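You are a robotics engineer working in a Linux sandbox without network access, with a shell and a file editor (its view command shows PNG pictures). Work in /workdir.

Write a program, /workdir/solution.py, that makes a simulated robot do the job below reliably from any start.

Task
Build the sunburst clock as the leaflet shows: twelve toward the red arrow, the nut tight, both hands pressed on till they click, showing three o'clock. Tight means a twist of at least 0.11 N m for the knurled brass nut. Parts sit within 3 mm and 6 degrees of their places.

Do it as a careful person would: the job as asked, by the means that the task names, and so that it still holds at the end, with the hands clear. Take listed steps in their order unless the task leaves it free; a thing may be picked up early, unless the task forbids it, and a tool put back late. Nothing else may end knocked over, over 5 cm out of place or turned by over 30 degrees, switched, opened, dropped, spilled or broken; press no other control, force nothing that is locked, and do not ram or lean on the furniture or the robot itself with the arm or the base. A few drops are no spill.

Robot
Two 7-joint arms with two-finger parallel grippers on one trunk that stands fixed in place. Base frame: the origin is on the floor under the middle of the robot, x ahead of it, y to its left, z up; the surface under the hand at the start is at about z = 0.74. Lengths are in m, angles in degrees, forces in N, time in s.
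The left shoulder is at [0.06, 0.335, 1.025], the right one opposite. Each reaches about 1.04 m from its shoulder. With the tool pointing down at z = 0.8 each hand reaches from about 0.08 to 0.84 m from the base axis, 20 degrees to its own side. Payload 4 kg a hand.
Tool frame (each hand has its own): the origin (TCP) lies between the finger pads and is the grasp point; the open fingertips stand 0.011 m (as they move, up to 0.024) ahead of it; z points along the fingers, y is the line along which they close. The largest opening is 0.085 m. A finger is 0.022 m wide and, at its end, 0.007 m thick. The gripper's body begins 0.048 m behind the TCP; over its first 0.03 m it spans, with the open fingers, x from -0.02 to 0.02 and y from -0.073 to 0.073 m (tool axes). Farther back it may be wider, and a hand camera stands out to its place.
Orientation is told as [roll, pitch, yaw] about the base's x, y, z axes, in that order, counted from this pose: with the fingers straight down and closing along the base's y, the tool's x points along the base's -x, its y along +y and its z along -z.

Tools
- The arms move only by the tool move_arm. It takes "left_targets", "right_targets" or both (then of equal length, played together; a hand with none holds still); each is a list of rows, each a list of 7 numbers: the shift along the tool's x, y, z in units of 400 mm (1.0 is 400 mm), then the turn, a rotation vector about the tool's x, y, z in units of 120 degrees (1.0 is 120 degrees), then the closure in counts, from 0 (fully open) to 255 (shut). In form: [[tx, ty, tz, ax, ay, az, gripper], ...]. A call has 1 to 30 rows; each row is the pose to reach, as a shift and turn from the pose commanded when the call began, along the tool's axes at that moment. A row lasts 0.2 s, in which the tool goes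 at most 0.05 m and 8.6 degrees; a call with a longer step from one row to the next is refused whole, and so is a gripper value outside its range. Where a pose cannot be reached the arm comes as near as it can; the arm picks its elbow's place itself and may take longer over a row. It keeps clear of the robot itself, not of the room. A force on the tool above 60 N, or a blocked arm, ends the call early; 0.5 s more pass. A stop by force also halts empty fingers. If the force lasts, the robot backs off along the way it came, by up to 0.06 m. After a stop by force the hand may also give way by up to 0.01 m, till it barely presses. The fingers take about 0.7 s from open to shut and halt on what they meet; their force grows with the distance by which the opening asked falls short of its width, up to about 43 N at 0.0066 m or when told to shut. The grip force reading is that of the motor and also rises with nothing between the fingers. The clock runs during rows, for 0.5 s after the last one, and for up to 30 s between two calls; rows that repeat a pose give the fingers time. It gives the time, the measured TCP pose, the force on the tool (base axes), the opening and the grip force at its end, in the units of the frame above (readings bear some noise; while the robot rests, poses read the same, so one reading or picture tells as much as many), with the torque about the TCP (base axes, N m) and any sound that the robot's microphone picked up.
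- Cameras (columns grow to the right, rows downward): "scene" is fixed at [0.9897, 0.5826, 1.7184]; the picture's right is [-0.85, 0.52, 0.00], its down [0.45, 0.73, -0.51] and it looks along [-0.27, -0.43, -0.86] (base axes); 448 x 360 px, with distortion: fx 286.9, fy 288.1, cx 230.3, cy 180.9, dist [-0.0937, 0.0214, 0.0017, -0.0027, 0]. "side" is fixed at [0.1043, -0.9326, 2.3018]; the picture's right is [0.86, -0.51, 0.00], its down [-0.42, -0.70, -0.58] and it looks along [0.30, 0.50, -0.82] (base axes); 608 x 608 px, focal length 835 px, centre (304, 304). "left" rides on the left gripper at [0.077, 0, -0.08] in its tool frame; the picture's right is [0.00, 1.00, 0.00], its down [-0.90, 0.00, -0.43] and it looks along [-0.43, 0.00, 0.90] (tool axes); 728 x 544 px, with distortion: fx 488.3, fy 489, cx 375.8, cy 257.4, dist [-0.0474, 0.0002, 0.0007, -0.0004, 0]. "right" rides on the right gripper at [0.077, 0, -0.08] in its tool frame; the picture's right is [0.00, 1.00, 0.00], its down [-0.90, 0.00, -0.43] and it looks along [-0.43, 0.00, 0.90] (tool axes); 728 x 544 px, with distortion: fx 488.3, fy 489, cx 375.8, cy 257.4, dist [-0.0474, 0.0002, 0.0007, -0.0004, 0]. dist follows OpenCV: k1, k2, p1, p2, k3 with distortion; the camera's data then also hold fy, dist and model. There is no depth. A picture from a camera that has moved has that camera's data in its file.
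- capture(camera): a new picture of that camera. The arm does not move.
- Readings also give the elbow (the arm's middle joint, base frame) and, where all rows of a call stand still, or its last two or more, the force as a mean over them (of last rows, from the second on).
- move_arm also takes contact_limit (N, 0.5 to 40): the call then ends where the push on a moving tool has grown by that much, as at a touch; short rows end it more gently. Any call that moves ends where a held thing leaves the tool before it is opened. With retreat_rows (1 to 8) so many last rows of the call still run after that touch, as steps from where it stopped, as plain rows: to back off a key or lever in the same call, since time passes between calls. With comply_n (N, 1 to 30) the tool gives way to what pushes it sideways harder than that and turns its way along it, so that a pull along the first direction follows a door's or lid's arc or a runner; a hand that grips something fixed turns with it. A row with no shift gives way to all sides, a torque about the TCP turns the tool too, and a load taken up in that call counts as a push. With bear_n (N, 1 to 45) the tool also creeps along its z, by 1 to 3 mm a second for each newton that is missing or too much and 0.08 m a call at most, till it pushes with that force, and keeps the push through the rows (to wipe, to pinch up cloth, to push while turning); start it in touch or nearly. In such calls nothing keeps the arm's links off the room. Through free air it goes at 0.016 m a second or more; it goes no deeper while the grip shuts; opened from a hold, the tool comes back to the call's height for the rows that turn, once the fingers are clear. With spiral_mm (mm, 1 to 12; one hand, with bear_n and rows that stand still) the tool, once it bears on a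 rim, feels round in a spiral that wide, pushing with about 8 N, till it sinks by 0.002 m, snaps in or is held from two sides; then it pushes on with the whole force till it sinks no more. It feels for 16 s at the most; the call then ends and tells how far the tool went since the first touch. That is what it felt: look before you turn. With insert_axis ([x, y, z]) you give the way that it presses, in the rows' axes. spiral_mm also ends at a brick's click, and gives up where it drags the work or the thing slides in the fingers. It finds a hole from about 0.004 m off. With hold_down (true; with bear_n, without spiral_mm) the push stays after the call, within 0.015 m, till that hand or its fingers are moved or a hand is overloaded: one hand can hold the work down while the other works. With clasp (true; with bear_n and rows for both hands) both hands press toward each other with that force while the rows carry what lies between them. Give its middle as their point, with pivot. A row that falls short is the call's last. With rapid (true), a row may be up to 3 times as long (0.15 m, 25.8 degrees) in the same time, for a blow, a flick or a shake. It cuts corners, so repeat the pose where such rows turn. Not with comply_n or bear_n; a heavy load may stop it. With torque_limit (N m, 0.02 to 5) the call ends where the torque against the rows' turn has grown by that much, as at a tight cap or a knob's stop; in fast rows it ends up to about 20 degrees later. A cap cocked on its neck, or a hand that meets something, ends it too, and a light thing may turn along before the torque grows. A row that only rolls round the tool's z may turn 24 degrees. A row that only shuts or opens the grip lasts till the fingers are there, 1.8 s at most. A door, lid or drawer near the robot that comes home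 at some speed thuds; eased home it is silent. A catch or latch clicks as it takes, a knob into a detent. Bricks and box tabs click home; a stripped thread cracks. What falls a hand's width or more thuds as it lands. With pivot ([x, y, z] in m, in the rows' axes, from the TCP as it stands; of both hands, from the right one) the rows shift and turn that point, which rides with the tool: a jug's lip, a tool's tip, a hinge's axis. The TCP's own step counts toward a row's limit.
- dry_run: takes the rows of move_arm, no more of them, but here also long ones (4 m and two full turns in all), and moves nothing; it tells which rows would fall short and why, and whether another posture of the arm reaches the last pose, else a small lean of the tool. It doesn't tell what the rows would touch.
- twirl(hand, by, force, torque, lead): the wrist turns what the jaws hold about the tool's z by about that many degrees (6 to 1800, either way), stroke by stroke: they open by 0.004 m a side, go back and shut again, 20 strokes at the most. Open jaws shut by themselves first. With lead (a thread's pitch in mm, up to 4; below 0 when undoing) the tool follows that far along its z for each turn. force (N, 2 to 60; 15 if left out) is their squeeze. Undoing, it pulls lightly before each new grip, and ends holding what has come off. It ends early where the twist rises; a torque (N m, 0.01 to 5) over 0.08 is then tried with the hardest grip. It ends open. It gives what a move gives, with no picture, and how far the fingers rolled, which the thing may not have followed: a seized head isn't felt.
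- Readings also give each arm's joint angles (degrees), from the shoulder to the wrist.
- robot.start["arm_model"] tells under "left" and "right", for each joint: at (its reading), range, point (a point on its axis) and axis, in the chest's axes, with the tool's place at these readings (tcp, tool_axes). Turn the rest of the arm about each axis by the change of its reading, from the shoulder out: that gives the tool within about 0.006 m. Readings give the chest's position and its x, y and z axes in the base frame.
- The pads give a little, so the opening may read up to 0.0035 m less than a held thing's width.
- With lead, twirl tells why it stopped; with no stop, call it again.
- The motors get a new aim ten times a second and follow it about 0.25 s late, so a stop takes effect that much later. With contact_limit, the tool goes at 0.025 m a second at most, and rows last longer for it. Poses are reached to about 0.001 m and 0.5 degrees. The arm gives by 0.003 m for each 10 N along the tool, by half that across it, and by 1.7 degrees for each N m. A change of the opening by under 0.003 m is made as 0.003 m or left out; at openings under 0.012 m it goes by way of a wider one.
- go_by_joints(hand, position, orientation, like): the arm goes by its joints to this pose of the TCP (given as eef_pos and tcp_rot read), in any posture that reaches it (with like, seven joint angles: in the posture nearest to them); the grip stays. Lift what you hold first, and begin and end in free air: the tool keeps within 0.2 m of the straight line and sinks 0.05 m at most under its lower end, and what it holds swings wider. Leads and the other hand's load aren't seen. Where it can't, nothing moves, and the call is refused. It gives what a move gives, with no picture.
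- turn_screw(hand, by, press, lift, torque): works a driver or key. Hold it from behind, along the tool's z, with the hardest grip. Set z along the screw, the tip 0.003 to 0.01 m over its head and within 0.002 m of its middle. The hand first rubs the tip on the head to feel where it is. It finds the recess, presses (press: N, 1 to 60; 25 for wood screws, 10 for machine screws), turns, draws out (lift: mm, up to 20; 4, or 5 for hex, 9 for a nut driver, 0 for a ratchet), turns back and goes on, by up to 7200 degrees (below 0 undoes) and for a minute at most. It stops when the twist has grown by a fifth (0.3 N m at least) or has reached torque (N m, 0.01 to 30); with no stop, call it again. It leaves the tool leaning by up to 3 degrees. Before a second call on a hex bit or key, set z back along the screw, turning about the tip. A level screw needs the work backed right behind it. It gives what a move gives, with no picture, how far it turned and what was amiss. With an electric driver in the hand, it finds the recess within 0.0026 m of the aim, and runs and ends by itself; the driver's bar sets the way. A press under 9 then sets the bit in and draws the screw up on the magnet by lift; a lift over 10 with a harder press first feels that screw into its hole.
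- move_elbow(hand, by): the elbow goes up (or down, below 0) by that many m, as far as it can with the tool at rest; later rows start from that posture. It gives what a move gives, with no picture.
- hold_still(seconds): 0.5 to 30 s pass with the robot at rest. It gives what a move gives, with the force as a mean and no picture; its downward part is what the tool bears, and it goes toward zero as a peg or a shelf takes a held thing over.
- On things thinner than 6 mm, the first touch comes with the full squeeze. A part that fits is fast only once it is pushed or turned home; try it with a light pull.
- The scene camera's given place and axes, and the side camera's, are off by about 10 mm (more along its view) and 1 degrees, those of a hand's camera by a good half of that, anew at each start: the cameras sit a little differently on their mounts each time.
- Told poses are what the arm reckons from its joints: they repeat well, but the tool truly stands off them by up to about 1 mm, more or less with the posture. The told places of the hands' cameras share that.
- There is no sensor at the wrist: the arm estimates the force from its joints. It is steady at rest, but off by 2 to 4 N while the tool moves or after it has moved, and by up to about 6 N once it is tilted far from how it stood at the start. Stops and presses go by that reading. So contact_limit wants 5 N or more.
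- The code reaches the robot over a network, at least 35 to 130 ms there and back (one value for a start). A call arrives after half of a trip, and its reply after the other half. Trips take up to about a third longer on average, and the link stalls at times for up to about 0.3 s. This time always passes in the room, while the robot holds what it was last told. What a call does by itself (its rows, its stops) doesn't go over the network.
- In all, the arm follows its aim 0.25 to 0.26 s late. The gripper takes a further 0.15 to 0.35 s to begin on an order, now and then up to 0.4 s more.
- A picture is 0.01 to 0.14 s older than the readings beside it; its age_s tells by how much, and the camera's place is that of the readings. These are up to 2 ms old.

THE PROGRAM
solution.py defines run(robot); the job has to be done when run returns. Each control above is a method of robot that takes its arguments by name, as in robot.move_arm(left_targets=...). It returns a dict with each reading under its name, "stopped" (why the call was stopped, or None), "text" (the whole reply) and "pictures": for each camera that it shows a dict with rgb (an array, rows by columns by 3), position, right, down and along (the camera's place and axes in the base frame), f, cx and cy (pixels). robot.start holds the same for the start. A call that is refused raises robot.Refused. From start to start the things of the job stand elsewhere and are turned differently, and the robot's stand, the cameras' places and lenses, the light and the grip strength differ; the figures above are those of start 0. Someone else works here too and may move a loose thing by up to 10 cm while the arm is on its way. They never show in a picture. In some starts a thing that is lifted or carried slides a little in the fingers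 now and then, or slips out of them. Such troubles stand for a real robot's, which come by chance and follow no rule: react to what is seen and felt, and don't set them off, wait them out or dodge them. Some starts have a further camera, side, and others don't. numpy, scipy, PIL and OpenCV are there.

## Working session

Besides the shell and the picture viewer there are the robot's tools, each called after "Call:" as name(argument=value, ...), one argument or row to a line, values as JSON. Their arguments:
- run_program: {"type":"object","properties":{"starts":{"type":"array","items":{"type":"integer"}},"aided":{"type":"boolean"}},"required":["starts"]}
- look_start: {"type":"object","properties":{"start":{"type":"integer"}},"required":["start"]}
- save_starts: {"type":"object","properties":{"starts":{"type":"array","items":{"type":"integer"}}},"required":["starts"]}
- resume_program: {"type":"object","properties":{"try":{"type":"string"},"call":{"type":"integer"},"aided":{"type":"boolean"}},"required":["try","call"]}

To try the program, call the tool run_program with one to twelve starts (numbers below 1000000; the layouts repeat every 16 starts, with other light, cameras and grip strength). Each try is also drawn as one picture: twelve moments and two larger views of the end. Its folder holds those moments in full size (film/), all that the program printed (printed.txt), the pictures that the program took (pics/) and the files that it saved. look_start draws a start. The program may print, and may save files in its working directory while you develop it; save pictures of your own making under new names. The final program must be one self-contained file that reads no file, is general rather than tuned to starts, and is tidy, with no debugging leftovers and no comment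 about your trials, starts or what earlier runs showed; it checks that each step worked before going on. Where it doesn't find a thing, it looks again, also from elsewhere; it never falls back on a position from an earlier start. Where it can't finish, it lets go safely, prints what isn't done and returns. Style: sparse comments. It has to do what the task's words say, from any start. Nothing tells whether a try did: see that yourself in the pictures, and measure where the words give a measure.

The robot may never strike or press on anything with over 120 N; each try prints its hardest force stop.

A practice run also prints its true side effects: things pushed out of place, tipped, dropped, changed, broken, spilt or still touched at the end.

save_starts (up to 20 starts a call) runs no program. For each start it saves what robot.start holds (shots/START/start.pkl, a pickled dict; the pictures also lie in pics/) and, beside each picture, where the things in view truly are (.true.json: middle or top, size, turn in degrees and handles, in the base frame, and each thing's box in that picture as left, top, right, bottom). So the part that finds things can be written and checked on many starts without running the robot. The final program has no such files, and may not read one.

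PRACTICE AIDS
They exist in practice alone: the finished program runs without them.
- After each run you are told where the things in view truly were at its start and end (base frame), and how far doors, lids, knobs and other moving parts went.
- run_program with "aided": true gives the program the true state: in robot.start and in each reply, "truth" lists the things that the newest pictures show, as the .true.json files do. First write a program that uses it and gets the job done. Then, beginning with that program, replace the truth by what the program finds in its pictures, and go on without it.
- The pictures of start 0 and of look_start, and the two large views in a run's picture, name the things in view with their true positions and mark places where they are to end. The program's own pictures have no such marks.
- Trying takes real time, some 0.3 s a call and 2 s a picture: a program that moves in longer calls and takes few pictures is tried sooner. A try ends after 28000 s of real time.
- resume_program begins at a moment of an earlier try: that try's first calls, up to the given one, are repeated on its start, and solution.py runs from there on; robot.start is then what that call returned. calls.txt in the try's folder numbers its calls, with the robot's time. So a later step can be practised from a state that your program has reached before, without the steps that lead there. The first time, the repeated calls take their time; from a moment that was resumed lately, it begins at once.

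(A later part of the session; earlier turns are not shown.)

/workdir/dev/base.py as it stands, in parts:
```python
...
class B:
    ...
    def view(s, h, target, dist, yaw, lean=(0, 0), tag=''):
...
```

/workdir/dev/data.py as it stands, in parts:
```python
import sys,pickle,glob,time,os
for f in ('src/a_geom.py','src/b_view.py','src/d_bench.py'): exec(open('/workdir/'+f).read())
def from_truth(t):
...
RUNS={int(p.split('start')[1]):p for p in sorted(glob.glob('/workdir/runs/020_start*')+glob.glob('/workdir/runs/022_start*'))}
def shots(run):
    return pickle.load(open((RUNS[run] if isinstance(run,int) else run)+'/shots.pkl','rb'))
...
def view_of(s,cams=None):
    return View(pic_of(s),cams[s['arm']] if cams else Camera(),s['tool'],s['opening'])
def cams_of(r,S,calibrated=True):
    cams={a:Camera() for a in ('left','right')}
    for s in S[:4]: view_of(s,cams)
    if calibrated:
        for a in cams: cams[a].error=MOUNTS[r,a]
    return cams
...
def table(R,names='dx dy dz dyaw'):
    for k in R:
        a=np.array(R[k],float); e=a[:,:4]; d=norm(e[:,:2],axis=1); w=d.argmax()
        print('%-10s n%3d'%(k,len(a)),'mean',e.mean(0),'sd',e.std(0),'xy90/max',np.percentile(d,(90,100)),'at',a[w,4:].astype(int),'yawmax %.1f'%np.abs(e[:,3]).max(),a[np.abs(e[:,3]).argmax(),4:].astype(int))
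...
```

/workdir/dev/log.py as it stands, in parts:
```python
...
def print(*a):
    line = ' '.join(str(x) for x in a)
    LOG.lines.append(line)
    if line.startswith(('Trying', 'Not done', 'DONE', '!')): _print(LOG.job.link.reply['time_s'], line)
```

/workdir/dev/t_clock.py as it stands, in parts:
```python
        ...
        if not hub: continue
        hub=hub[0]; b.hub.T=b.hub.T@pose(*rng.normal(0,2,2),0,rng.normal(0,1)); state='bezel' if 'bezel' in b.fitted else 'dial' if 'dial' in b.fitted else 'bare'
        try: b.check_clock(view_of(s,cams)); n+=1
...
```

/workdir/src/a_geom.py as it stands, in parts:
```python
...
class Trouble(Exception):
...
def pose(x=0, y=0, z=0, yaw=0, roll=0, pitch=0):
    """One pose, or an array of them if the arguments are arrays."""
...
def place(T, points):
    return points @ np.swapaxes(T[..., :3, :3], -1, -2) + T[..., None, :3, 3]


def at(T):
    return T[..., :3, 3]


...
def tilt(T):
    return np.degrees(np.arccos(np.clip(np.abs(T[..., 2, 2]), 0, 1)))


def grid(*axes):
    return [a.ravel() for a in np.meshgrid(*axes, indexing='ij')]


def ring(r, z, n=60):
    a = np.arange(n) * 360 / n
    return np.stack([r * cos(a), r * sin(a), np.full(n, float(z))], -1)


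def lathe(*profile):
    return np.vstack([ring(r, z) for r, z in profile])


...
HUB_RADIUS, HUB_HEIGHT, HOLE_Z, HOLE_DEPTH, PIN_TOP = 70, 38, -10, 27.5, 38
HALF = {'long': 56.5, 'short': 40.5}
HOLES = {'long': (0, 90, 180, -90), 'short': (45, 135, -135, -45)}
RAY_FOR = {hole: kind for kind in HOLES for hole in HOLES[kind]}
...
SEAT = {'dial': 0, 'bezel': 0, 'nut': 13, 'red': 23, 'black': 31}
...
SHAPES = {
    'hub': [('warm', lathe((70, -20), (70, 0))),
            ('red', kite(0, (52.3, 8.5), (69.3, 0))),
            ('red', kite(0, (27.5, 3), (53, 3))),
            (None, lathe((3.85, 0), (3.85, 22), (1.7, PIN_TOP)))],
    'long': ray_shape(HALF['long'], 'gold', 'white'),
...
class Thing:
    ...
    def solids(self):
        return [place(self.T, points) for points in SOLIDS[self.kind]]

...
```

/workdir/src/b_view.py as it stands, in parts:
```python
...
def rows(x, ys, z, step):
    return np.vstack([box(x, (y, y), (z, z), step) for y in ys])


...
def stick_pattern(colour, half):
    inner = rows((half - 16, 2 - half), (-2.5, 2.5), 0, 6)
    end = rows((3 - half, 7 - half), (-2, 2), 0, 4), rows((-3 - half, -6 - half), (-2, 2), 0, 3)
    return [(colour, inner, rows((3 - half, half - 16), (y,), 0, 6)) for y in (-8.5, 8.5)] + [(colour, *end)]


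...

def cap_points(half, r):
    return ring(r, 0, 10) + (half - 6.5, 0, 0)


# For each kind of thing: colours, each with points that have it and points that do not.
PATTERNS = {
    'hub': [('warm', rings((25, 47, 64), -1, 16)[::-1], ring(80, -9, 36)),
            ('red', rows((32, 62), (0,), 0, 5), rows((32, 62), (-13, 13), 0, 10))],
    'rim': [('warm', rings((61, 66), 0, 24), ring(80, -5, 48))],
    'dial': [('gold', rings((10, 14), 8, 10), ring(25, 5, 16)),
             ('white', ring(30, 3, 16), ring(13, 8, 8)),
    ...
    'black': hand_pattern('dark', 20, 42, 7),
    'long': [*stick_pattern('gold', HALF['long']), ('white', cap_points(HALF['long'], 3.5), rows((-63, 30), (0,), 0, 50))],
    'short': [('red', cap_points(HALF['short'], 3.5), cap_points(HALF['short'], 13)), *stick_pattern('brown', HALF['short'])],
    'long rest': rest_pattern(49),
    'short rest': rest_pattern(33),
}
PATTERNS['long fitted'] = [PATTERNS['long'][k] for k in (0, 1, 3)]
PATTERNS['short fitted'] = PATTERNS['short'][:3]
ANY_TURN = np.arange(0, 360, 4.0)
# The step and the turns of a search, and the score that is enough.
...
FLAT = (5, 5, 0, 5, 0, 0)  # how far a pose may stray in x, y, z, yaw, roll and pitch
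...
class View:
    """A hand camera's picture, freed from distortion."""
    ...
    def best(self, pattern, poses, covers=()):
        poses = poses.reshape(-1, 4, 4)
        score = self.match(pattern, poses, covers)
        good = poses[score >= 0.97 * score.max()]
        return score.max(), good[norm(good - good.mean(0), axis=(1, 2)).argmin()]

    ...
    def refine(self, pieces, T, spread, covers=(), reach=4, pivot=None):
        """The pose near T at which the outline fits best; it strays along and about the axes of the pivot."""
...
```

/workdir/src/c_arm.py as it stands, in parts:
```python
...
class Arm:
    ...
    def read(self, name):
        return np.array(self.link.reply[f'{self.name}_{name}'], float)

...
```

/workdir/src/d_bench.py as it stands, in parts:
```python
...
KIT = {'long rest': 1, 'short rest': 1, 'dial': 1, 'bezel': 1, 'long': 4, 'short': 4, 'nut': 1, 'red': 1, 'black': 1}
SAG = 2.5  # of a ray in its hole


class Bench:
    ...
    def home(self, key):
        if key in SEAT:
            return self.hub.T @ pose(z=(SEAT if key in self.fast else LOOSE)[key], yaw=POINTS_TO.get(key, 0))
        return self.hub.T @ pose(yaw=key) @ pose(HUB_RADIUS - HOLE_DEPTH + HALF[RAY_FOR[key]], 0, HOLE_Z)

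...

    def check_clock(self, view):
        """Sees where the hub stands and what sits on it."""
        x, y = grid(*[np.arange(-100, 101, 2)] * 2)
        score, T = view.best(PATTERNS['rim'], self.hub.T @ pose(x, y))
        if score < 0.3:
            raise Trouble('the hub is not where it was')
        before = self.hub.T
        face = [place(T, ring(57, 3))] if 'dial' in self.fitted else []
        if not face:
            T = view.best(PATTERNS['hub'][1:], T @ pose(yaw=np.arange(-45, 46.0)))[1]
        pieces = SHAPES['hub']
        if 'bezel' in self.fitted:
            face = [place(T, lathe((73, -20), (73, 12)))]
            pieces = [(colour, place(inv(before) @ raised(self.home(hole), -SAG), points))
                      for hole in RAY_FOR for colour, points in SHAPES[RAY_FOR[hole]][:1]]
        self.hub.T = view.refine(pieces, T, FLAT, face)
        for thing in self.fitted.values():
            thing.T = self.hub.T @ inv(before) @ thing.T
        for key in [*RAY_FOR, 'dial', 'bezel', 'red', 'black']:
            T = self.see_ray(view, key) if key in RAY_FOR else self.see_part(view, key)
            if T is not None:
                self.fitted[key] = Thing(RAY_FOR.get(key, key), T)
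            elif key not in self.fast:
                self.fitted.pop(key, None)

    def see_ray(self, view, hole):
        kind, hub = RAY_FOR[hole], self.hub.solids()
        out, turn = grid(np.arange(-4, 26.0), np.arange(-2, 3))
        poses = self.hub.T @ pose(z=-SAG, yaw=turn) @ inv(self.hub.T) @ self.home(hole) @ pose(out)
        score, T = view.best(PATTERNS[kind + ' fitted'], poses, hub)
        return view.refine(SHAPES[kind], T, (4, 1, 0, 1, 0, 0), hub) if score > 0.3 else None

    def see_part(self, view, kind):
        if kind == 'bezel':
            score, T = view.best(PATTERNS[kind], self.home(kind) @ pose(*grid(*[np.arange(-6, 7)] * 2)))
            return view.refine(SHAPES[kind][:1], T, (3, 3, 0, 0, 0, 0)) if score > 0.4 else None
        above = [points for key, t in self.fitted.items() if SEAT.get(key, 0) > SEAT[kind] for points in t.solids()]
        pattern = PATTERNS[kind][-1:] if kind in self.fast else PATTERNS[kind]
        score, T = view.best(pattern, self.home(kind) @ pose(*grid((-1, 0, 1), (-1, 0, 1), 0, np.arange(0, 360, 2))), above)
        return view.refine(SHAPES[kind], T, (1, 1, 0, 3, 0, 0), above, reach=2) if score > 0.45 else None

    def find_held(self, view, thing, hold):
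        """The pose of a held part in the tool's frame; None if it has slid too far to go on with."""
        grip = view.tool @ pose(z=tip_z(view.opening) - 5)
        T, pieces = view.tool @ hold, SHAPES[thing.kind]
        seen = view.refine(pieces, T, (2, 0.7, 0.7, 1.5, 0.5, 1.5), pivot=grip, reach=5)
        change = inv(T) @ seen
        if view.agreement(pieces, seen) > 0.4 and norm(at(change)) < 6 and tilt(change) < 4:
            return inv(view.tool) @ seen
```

View /workdir/tmp/a.png

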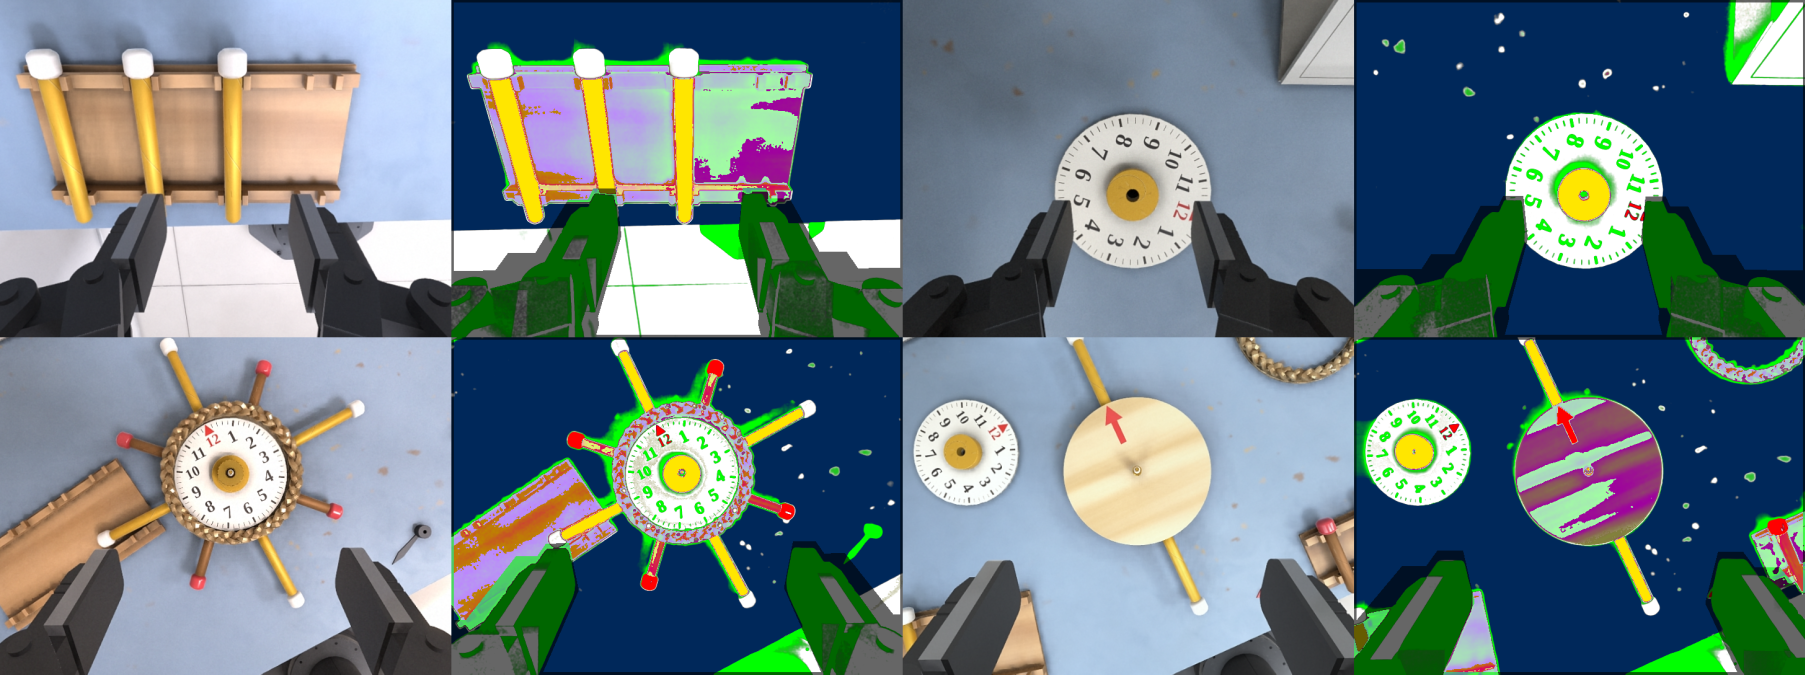

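```bash
cd /workdir; python3 - <<'EOF'
s=open('src/b_view.py').read()
s=s.replace("""    'long': [*stick_pattern('gold', HALF['long']), ('white', cap_points(HALF['long'], 3.5), rows((-63, 30), (0,), 0, 50))],
    'short': [('red', cap_points(HALF['short'], 3.5), cap_points(HALF['short'], 13)), *stick_pattern('brown', HALF['short'])],
""","""    'long': [*stick_pattern('gold', HALF['long']), cap_pattern('white', HALF['long'], 4)],
    'short': [cap_pattern('red', HALF['short'], 40), *stick_pattern('brown', HALF['short'])],
""")
a=s.index("def cap_points"); b=s.index("# For each kind of thing")
s=s[:a]+'''def cap_pattern(colour, half, step):
    cap, around = [ring(r, 0, 10) + (half - 6.5, 0, 0) for r in (3.5, 13)]
    return colour, cap, np.vstack([around, rows((half - 16, half - 56), (0,), 0, step)])


'''+s[b:]
s=s.replace("""PATTERNS['long fitted'] = [PATTERNS['long'][k] for k in (0, 1, 3)]
PATTERNS['short fitted'] = PATTERNS['short'][:3]
""","")
s=s.replace("""    'long': [*stick_pattern('gold', HALF['long']), cap_pattern('white', HALF['long'], 4)],
    'short': [cap_pattern('red', HALF['short'], 40), *stick_pattern('brown', HALF['short'])],
""","""    'long': [*stick_pattern('gold', HALF['long']), cap_pattern('white', HALF['long'], 4)],
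    'short': [cap_pattern('red', HALF['short'], 40), *stick_pattern('brown', HALF['short'])],
""")
s=s.replace("ANY_TURN = np.arange","""FLANKS = {'long': PATTERNS['long'][:2], 'short': PATTERNS['short'][1:3]}
CAPS = {'long': PATTERNS['long'][3:], 'short': PATTERNS['short'][:1]}
ANY_TURN = np.arange""",1)
open('src/b_view.py','w').write(s)
s=open('src/d_bench.py').read()
s=s.replace("SAG = 2.5  # of a ray in its hole\n","""DROOP = 3.3  # of a ray in its hole


def hanging(hole):
    \"\"\"The pose of a fitted ray in the hub's frame.\"\"\"
    return pose(yaw=hole) @ pose(HUB_RADIUS - HOLE_DEPTH / 2, 0, HOLE_Z, pitch=DROOP) @ pose(HALF[RAY_FOR[hole]] - HOLE_DEPTH / 2)


SUNBURST = [(colour, place(hanging(hole), points)) for hole, kind in RAY_FOR.items() for colour, points in SHAPES[kind][:1]]
SPOKES = [('gold', *[np.vstack([place(pose(yaw=hole), rows((80, 140), ys, -14, 10)) for hole in HOLES['long']])
                     for ys in ((-3, 3), (-8.5, 8.5))])]
""")
a=s.index("    def check_clock"); b=s.index("    def find_held")
s=s[:a]+'''    def check_clock(self, view):
        """Sees where the hub stands and what sits on it."""
        before = self.hub.T
        score, T = view.best(PATTERNS['rim'], before @ pose(*grid(*[np.arange(-100, 101, 2)] * 2)))
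        if score < 0.3:
            raise Trouble('the hub is not where it was')
        turns = T @ pose(yaw=np.arange(-40, 40.1, 0.5))
        if 'dial' in self.fitted:  # it hides the arrow
            T = view.best(SPOKES, turns)[1]
            self.hub.T = view.refine(SUNBURST + [('gold', SHAPES['dial'][2][1])], T, FLAT, [place(T, DRUM)])
        else:
            self.hub.T = view.refine(SHAPES['hub'], view.best(PATTERNS['hub'][1:], turns)[1], FLAT)
        for thing in self.fitted.values():
            thing.T = self.hub.T @ inv(before) @ thing.T
        for key in [*RAY_FOR, 'dial', 'bezel', 'red', 'black']:
            sure = key in self.fast or key == 'dial' and 'nut' in self.fitted
            T = self.see_ray(view, key) if key in RAY_FOR else self.see_part(view, key, sure)
            if T is not None:
                self.fitted[key] = Thing(RAY_FOR.get(key, key), T)
            elif not sure:
                self.fitted.pop(key, None)

    def see_ray(self, view, hole):
        kind, drum = RAY_FOR[hole], [place(self.hub.T, DRUM)]
        score, T = view.best(FLANKS[kind], self.hub.T @ pose(yaw=np.arange(-2, 2.1, 0.5)) @ hanging(hole), drum)
        if score < 0.25:
            return None
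        score, capped = view.best(CAPS[kind], T @ pose(np.arange(-5, 26.0)), drum)
        if score < 0.4:
            return self.fitted[hole].T if hole in self.fitted else None
        return view.refine(SHAPES[kind], capped, (4, 1, 0, 1, 0, 0), drum)

    def see_part(self, view, kind, sure):
        if kind == 'bezel':
            score, T = view.best(PATTERNS[kind], self.home(kind) @ pose(*grid(*[np.arange(-6, 7)] * 2)))
            return view.refine(SHAPES[kind][:1], T, (3, 3, 0, 0, 0, 0)) if score > 0.4 else None
        above = [points for key, t in self.fitted.items() if SEAT.get(key, 0) > SEAT[kind] for points in t.solids()]
        poses = self.home(kind) @ pose(*grid((-1, 0, 1), (-1, 0, 1), 0, np.arange(0, 360, 2)))
        score, T = view.best(PATTERNS[kind][-1:] if sure else PATTERNS[kind], poses, above)
        return view.refine(SHAPES[kind], T, (1, 1, 0, 3, 0, 0), above, reach=2) if score > 0.45 else None

'''+s[b:]
s=s.replace("SUNBURST =","DRUM = lathe((72, -20), (72, 10))  # the hub with the bezel\nSUNBURST =")
open('src/d_bench.py','w').write(s)
s=open('dev/t_clock.py').read()
s=s.replace("hub=hub[0]; b.hub.T=b.hub.T@pose(*rng.normal(0,2,2),0,rng.normal(0,1));","hub=hub[0]; D=b.hub.T@pose(*rng.normal(0,2,2),0,rng.normal(0,1))@inv(b.hub.T)\n        for t in [b.hub,*b.fitted.values()]: t.T=D@t.T\n       ")
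open('dev/t_clock.py','w').write(s)
EOF
cat > dev/t_held.py <<'EOF'
exec(open('/workdir/dev/data.py').read())
R=collections.defaultdict(list); A=collections.defaultdict(list); rng=np.random.default_rng(1); b=Bench()
ag=View.agreement; last=[0]
def spy(s,p,T): last[0]=ag(s,p,T); return last[0]
View.agreement=spy
for r in (map(int,sys.argv[1:]) if sys.argv[1:] else sorted(RUNS)):
    S=shots(r); cams=cams_of(r,S)
    for i,s in enumerate(S):
        if s['tag']!='held': continue
        kind,hold=s['held']; v=view_of(s,cams); th=Thing(kind,None)
        H=b.find_held(v,th,hold); a0=last[0]
        if H is None: print(r,i,kind,'rejected %.2f'%a0,end='; '); continue
        d=at(H)-at(hold); R[kind].append([*d,tilt(inv(hold)@H),r,i]); row=[a0]
        for off in (2,-2,4,-4,8,-8,15,-15):
            H2=b.find_held(v,th,pose(off)@hold); row.append(-1 if H2 is None else norm(at(H2)-at(H)))
        A[kind].append(row)
print(); table(R)
for k in A:
    a=np.array(A[k]); print(k,'agree',np.percentile(a[:,0],(0,10,50)),'rejected',(a[:,1:]<0).sum(0),'wrong',(a[:,1:]>1.2).sum(0),'of',len(a))
EOF
(python3 dev/t_clock.py > tmp/o1.txt 2>&1 &  python3 dev/t_held.py > tmp/o2.txt 2>&1; wait); head -c 4000 tmp/o1.txt; head -c 4000 tmp/o2.txt
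```

```text
hub/bare   n172 mean [-0.09  0.01 -0.   -0.03] sd [0.6  0.52 0.   0.39] xy90/max [1.16 1.96] at [ 5 24] yawmax 1.1 [ 1 44]
long       n1093 mean [-0.72 -0.01  0.27 -0.07] sd [1.25 0.8  0.91 0.77] xy90/max [2.63 5.5 ] at [11 53] yawmax 1.9 [ 7 63]
short      n776 mean [-1.4  -0.03  0.81  0.12] sd [0.93 0.82 0.82 1.01] xy90/max [2.77 4.44] at [ 0 90] yawmax 3.2 [ 0 56]
hub/dial   n 32 mean [ 0.24  0.18 -0.    0.15] sd [0.41 0.63 0.   0.36] xy90/max [1.34 1.42] at [11 45] yawmax 0.7 [11 45]
dial       n137 mean [-0.3   0.14 -0.    0.07] sd [0.67 0.62 0.   0.45] xy90/max [1.42 2.04] at [ 7 51] yawmax 1.3 [12 49]
hub/bezel  n105 mean [ 0.34 -0.42 -0.    0.27] sd [0.64 0.73 0.   0.5 ] xy90/max [1.69 2.18] at [ 9 51] yawmax 1.4 [ 9 52]
bezel      n105 mean [-0.43  0.31 -0.    0.  ] sd [0.75 0.67 0.   0.  ] xy90/max [1.67 2.41] at [ 0 90] yawmax 0.0 [ 0 59]
nut        n 79 mean [0.   0.   0.86 0.  ] sd [0.14 0.12 1.9  0.  ] xy90/max [0.32 0.87] at [ 1 57] yawmax 0.0 [ 0 63]
red        n 27 mean [-0.48  0.24 -0.   -0.18] sd [0.61 0.5  0.   0.47] xy90/max [1.39 2.  ] at [ 0 90] yawmax 1.1 [12 70]
black      n  7 mean [-0.17  0.51  0.14  0.27] sd [1.   0.54 0.35 0.73] xy90/max [1.55 1.67] at [ 0 90] yawmax 1.5 [ 3 93]
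0.4195446505129916
0 58 bezel rejected 0.13; 1 52 bezel rejected 0.19; 2 52 bezel rejected 0.20; 3 56 bezel rejected 0.32; 5 44 short rejected 0.01; 5 45 short rejected 0.05; 6 50 bezel rejected 0.17; 7 50 bezel rejected 0.24; 9 50 bezel rejected 0.28; 10 50 bezel rejected 0.26; 12 52 bezel rejected 0.17; 14 51 bezel rejected 0.20; 15 52 bezel rejected 0.32; 
black      n  7 mean [-0.28  0.05 -0.04  0.35] sd [0.61 0.16 0.41 0.3 ] xy90/max [1.04 1.59] at [ 9 65] yawmax 1.0 [12 17]
long       n 52 mean [-0.45 -0.18 -0.13  0.88] sd [0.54 0.34 0.22 0.47] xy90/max [1.21 1.95] at [ 7 18] yawmax 2.0 [ 7 24]
short      n 52 mean [-0.93 -0.04  0.42  0.3 ] sd [0.54 0.4  0.31 0.28] xy90/max [1.61 2.11] at [ 5 53] yawmax 1.3 [ 5 53]
dial       n 13 mean [-0.34 -0.07 -0.17  0.6 ] sd [0.71 0.32 0.36 0.25] xy90/max [1.32 1.47] at [10 45] yawmax 1.0 [ 6 45]
nut        n 11 mean [-0.2  -0.13  0.72  0.56] sd [0.94 0.37 0.27 0.38] xy90/max [1.22 2.43] at [ 5 73] yawmax 1.2 [ 7 60]
red        n 17 mean [-0.49 -0.16  0.16  0.3 ] sd [0.59 0.26 0.36 0.25] xy90/max [1.18 1.53] at [ 9 59] yawmax 0.9 [ 7 69]
bezel      n  2 mean [0.22 0.29 1.15 2.84] sd [1.23 0.82 0.4  0.48] xy90/max [1.54 1.54] at [ 5 69] yawmax 3.3 [ 5 69]
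black agree [0.8  0.84 0.94] rejected [0 0 0 0 7 7 7 7] wrong [0 0 0 0 0 0 0 0] of 7
long agree [0.61 0.64 0.96] rejected [ 0  0  5  0 52 46 52 52] wrong [0 0 0 0 0 5 0 0] of 52
short agree [0.51 0.66 0.83] rejected [ 0  0  2  0 52 52 52 52] wrong [0 0 0 0 0 0 0 0] of 52
dial agree [0.74 0.8  0.91] rejected [ 0  0  0  0 13 13 13 13] wrong [0 0 0 0 0 0 0 0] of 13
nut agree [0.46 0.47 0.62] rejected [ 1  1  3  2  8  9  4 11] wrong [0 0 1 0 3 2 7 0] of 11
red agree [0.61 0.83 0.92] rejected [ 0  0  0  0 17 17 17 17] wrong [0 0 0 0 0 0 0 0] of 17
bezel agree [0.4  0.41 0.44] rejected [0 2 1 2 2 2 2 2] wrong [0 0 0 0 0 0 0 0] of 2
```

```bash
cd /workdir; ls -la . src dev; wc -l src/*.py
```

```text
.:
total 92
drwxr-xr-x 11 agent agent  4096 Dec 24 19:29 .
drwxr-xr-x 22 root  root   4096 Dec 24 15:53 ..
drwxr-xr-x  2 agent agent  4096 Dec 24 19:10 __pycache__
drwxr-xr-x  2 agent agent  4096 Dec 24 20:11 dev
drwxr-xr-x  2 agent agent  4096 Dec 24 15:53 pics
drwxr-xr-x 36 agent agent  4096 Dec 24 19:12 runs
drwxr-xr-x 58 agent agent  4096 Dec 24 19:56 shots
-rw-r--r--  1 agent agent 42395 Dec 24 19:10 solution.py
drwxr-xr-x  2 agent agent  4096 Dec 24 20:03 src
drwxr-xr-x  3 agent agent  4096 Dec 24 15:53 start0
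drwxr-xr-x  2 agent agent  4096 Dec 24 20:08 tmp
drwxr-xr-x  2 agent agent  4096 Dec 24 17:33 v

dev:
total 124
drwxr-xr-x  2 agent agent 4096 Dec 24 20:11 .
drwxr-xr-x 11 agent agent 4096 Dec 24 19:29 ..
-rw-r--r--  1 agent agent 4037 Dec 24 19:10 aided.py
-rw-r--r--  1 agent agent 1522 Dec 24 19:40 b_view_old.py
-rw-r--r--  1 agent agent  619 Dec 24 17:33 ba.pkl
-rw-r--r--  1 agent agent 8146 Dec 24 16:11 base.py
-rw-r--r--  1 agent agent 1570 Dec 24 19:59 brown.py
-rwxr-xr-x  1 agent agent  201 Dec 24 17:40 build.sh
-rw-r--r--  1 agent agent 2325 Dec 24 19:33 cal0.py
-rw-r--r--  1 agent agent  800 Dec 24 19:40 cal1.py
-rw-r--r--  1 agent agent  594 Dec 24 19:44 cls.py
-rw-r--r--  1 agent agent 4002 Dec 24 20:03 data.py
-rw-r--r--  1 agent agent 1727 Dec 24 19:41 det1.py
-rw-r--r--  1 agent agent  541 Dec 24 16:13 exp_common.py
-rw-r--r--  1 agent agent  980 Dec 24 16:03 kin.py
-rw-r--r--  1 agent agent 2459 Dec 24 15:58 lib0.py
-rw-r--r--  1 agent agent 4241 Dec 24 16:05 lib1.py
-rw-r--r--  1 agent agent 2453 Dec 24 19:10 log.py
-rw-r--r--  1 agent agent  503 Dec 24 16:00 mont.py
-rw-r--r--  1 agent agent 2485 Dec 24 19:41 mounts.pkl
-rw-r--r--  1 agent agent 2485 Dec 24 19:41 mounts1.pkl
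-rw-r--r--  1 agent agent 1552 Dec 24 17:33 ov.py
-rw-r--r--  1 agent agent 2314 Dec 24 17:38 plantest.py
-rw-r--r--  1 agent agent 1873 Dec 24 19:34 stats.py
-rw-r--r--  1 agent agent 1428 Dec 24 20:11 t_clock.py
-rw-r--r--  1 agent agent 1028 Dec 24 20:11 t_held.py
-rw-r--r--  1 agent agent 1051 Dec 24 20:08 t_pre.py
-rw-r--r--  1 agent agent 1202 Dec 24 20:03 t_stock.py
-rw-r--r--  1 agent agent 3905 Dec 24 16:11 vis0.py

src:
total 76
drwxr-xr-x  2 agent agent  4096 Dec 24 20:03 .
drwxr-xr-x 11 agent agent  4096 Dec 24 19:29 ..
-rw-r--r--  1 agent agent  9355 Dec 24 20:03 a_geom.py
-rw-r--r--  1 agent agent 13281 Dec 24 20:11 b_view.py
-rw-r--r--  1 agent agent  6694 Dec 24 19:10 c_arm.py
-rw-r--r--  1 agent agent  8266 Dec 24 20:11 d_bench.py
-rw-r--r--  1 agent agent 18429 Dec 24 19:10 e_job.py
  257 src/a_geom.py
  248 src/b_view.py
  158 src/c_arm.py
  153 src/d_bench.py
  435 src/e_job.py
 1251 total
```

```bash
cd /workdir; cat src/a_geom.py
```

```text
"""Builds the sunburst clock. Lengths are in mm and angles in degrees; a pose is a 4x4 matrix."""
from functools import cached_property

import cv2
import numpy as np
from numpy.linalg import inv, norm
from scipy.ndimage import gaussian_filter1d
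from scipy.spatial.transform import Rotation


class Trouble(Exception):
    pass


# ---------------------------------------------------------------- geometry

DOWN = np.diag([1.0, -1.0, -1.0, 1.0])


def wrap(a):
    return (a + 180) % 360 - 180


def sin(a):
    return np.sin(np.radians(a))


def cos(a):
    return np.cos(np.radians(a))


def bearing(v):
    return np.degrees(np.arctan2(v[..., 1], v[..., 0]))


def pose(x=0, y=0, z=0, yaw=0, roll=0, pitch=0):
    """One pose, or an array of them if the arguments are arrays."""
    args = np.stack(np.broadcast_arrays(x, y, z, yaw, roll, pitch), -1).astype(float)
    flat = args.reshape(-1, 6)
    T = np.tile(np.eye(4), (len(flat), 1, 1))
    T[:, :3, :3] = Rotation.from_euler('ZXY', flat[:, 3:], degrees=True).as_matrix()
    T[:, :3, 3] = flat[:, :3]
    return T.reshape(args.shape[:-1] + (4, 4))


def turned(vector, shift=(0, 0, 0)):
    T = np.eye(4)
    T[:3, :3] = Rotation.from_rotvec(vector, degrees=True).as_matrix()
    T[:3, 3] = shift
    return T


def rotvec(T):
    return Rotation.from_matrix(T[:3, :3]).as_rotvec(degrees=True)


def moved(T, shift):
    T = T.copy()
    T[..., :3, 3] += shift
    return T


def raised(T, dz):
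    return moved(T, (0, 0, dz))


def place(T, points):
    return points @ np.swapaxes(T[..., :3, :3], -1, -2) + T[..., None, :3, 3]


def at(T):
    return T[..., :3, 3]


def yaw_of(T):
    return bearing(T[..., :3, 0])


def heading(T):
    """Where the camera side of a tool points, whatever the tool's lean."""
    return np.degrees(np.arctan2(T[..., 1, 0] + T[..., 0, 1], T[..., 0, 0] - T[..., 1, 1]))


def tilt(T):
    return np.degrees(np.arccos(np.clip(np.abs(T[..., 2, 2]), 0, 1)))


def grid(*axes):
    return [a.ravel() for a in np.meshgrid(*axes, indexing='ij')]


def ring(r, z, n=60):
    a = np.arange(n) * 360 / n
    return np.stack([r * cos(a), r * sin(a), np.full(n, float(z))], -1)


def lathe(*profile):
    return np.vstack([ring(r, z) for r, z in profile])


def rod(*profile):
    return lathe(*profile)[:, [2, 0, 1]]


def box(x, y, z, step=1e9):
    axes = [np.linspace(a, b, int(np.ceil(abs(b - a) / step)) + 1) for a, b in (x, y, z)]
    return np.stack(grid(*axes), -1)


def kite(z, *outline):
    return np.array([(x, s * y, z) for x, y in outline for s in (1, -1)], float)


# ---------------------------------------------------------------- the kit

NAMES = {'long': 'long gold rays', 'short': 'short brown rays', 'dial': 'dial', 'bezel': 'bezel',
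         'nut': 'nut', 'red': 'short red hand', 'black': 'long black hand', 'hub': 'hub'}
HUB_RADIUS, HUB_HEIGHT, HOLE_Z, HOLE_DEPTH, PIN_TOP = 70, 38, -10, 27.5, 38
HALF = {'long': 56.5, 'short': 40.5}
HOLES = {'long': (0, 90, 180, -90), 'short': (45, 135, -135, -45)}
RAY_FOR = {hole: kind for kind in HOLES for hole in HOLES[kind]}
SLOTS, REST_Z = (-78, -26, 26, 78), 17.5
SEAT = {'dial': 0, 'bezel': 0, 'nut': 13, 'red': 23, 'black': 31}
LOOSE = {'dial': 0, 'bezel': 0, 'nut': 19, 'red': 24, 'black': 32}  # before screwing or pressing
POINTS_TO = {'dial': 0, 'red': -90, 'black': 0}
WIDTH = {'long': 10.6, 'short': 10.6, 'dial': 35, 'bezel': 13, 'nut': 24, 'red': 14.4, 'black': 14.4}
TIP_FLOOR = {'dial': 5.2, 'bezel': 4.5, 'nut': 1.6, 'red': 2.2, 'black': 2.2}


def ray_shape(half, stick, cap):
    return [(stick, rod((3.8, -half), (5.3, 2 - half), (5.3, half - 13))),
            (cap, rod((6.8, half - 13), (8, half - 11.5), (8, half - 2), (6, half)))]


def rest_shape(half, rails):
    return [('warm', box((-half, half), (-100, 100), (0, 5)))] + \
           [(None, box((u - 3.5, u + 3.5), (-100, 100), (5, 12))) for u in rails] + \
           [(None, box((u - 3.5, u + 3.5), (y - 11.5, y + 11.5), (12, 18))) for u in rails for y in SLOTS]


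# Convex pieces with their colours, from the bottom up. A part's x is where its cap, blade, twelve or arrow points.
SHAPES = {
    'hub': [('warm', lathe((70, -20), (70, 0))),
            ('red', kite(0, (52.3, 8.5), (69.3, 0))),
            ('red', kite(0, (27.5, 3), (53, 3))),
            (None, lathe((3.85, 0), (3.85, 22), (1.7, PIN_TOP)))],
    'long': ray_shape(HALF['long'], 'gold', 'white'),
    'short': ray_shape(HALF['short'], 'brown', 'red'),
    'long rest': rest_shape(49, (-37.5, 37.5)),
    'short rest': rest_shape(33, (-22, 22)),
    'dial': [('white', lathe((56, 0), (56, 3))),
             ('red', kite(3, (44.7, 5.4), (55, 0))),
             ('gold', lathe((17.5, 3), (17.5, 13)))],
    'bezel': [('warm', lathe((69.5, 0), (69.5, 9), (66, 12))), ('gap', ring(57, 5))],
    'nut': [('gold', lathe((12, 0), (12, 8)))],
    'red': [('red', kite(0.8, (6, 1.8), (24, 5.25), (34.5, 0))), ('red', lathe((7.2, 0), (7.2, 8)))],
    'black': [('dark', kite(0.8, (6, 1.5), (35.5, 4), (50.5, 0))), ('dark', lathe((7.2, 0), (7.2, 8)))],
}
ARC = np.vstack([ring(r, z, 24)[:2] for r in (57, 70) for z in (0, 12)])
SOLIDS = {kind: [points for _, points in pieces] for kind, pieces in SHAPES.items()}
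SOLIDS['bezel'] = [place(pose(yaw=a), ARC) for a in range(0, 360, 15)]


class Thing:
    def __init__(self, kind, T):
        self.kind, self.T = kind, T

    def solids(self):
        return [place(self.T, points) for points in SOLIDS[self.kind]]

    def points(self):
        points = np.vstack(SOLIDS[self.kind])
        if self.kind in HALF:
            half = HALF[self.kind]
            points = np.vstack([points[::5], box((-half, half), (-3.7, 3.7), (-3.7, 3.7), 8)])
        return points


# ---------------------------------------------------------------- the gripper

CAMERA = np.array([77.0, 0.0, -80.0])
OPEN = 85.2


def tip_z(opening):
    """How far the fingertips stand ahead of the TCP."""
    return np.sqrt(57 ** 2 - (opening / 2 - 6.3) ** 2) - 33


def gripper(opening, step=1e9):
    y, z = opening / 2, tip_z(opening)
    finger = [box((-11, 11), (y, y + 7.5), (z - 38, z), step),
              box((-12, 12), (y + 6, y + 14), (z - 40, z - 9), step),
              box((-14, 14), (y, y + 20), (z - 62, z - 38), 2 * step),
              box((-14, 14), (y + 15, y + 45), (z - 66, z - 44), 2 * step)]
    return finger + [points * (1, -1, 1) for points in finger]


BODY = np.vstack([box((-20, 20), (-73, 73), (-48, -48), 7), ring(44, -78, 40), box((40, 100), (-25, 25), (-62, -62), 7)])


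def hand_points(*openings):
    return np.vstack([points for o in openings for points in gripper(o, 6)] + [BODY])


def boss_grasp(kind, turn, pitch):
    back = np.clip(pitch / 2 - 3, 0, 6)  # a leaning finger grips near its lower corner
    tips = pose(0, 0, TIP_FLOOR[kind] + (11 - back) * sin(pitch), turn, 0, -pitch) @ DOWN
    return tips @ pose(back, 0, -tip_z(WIDTH[kind]))


def grasps(kind):
    """Tool poses in the part's frame from which it can be gripped, with a cost for each."""
    reach = tip_z(WIDTH[kind])
    if kind in HALF:
        along = (2, 8, -4, 15) if kind == 'long' else (2, -1, 5, 9, 13)
        u, side, pitch, roll, past = grid(along, (0, 180), range(-10, 36, 5), range(-25, 26, 5), (6, 4))
        G = pose(u, 0, 0, side, roll, -pitch) @ DOWN @ pose(z=past - reach)
        return G, side / 30 + np.abs(u - 2) / 8 + (6 - past)
    turn, pitch = grid(range(0, 360, 10), (0, 2, 4, 6, 9, 12, 15, 18, 22, 26, 30, 35, 40))
    if kind == 'bezel':
        turn, pitch, side = [np.tile(a, 2) for a in (turn, pitch)] + [np.repeat((90, -90), len(turn))]
        G = pose(yaw=turn) @ pose(63.2, 0, TIP_FLOOR[kind] + 11 * sin(pitch), side, 0, -pitch) @ DOWN @ pose(z=-reach)
        return G, np.where(pitch > 22, np.inf, pitch / 4)
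    return boss_grasp(kind, turn, pitch), pitch / 8


GRASPS = {kind: grasps(kind) for kind in WIDTH}


class Relief:
    """Heights of what stands on the table, in cells of 1 mm."""
    CORNER, SIZE = np.array([300, -800]), (800, 1600)

    def __init__(self, things, table):
        solids = [points for thing in things for points in thing.solids()]
        self.z = np.full(self.SIZE, table, np.float32)
        for points in sorted(solids, key=lambda p: p[:, 2].max()):
            outline = cv2.convexHull(np.round(points[:, 1::-1] - self.CORNER[::-1]).astype(np.int32))
            cv2.fillConvexPoly(self.z, outline, float(points[:, 2].max()))
        self.grown = {}

    def clearance(self, T, points, margin):
        """The least height of the points over everything within the margin, for each pose."""
        if margin not in self.grown:
            self.grown[margin] = cv2.dilate(self.z, cv2.getStructuringElement(cv2.MORPH_ELLIPSE, (2 * margin + 1,) * 2))
        P = place(T.astype(np.float32), points.astype(np.float32))
        i, j = [np.clip(P[..., k] - self.CORNER[k] + 0.5, 0, self.SIZE[k] - 1).astype(int) for k in (0, 1)]
        return (P[..., 2] - self.grown[margin][i, j]).min(-1)

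    def crowding(self, T, points):
        """No cost with room to spare, an infinite one for a collision."""
        cost = np.where(self.clearance(T, points, 1) < 0.8, np.inf, 0)
        for margin, fine in ((2, 4), (4, 2), (7, 1)):
            free = np.isfinite(cost)
            cost[free] += fine * (self.clearance(T[free], points, margin) < 1.2)
        return cost
```

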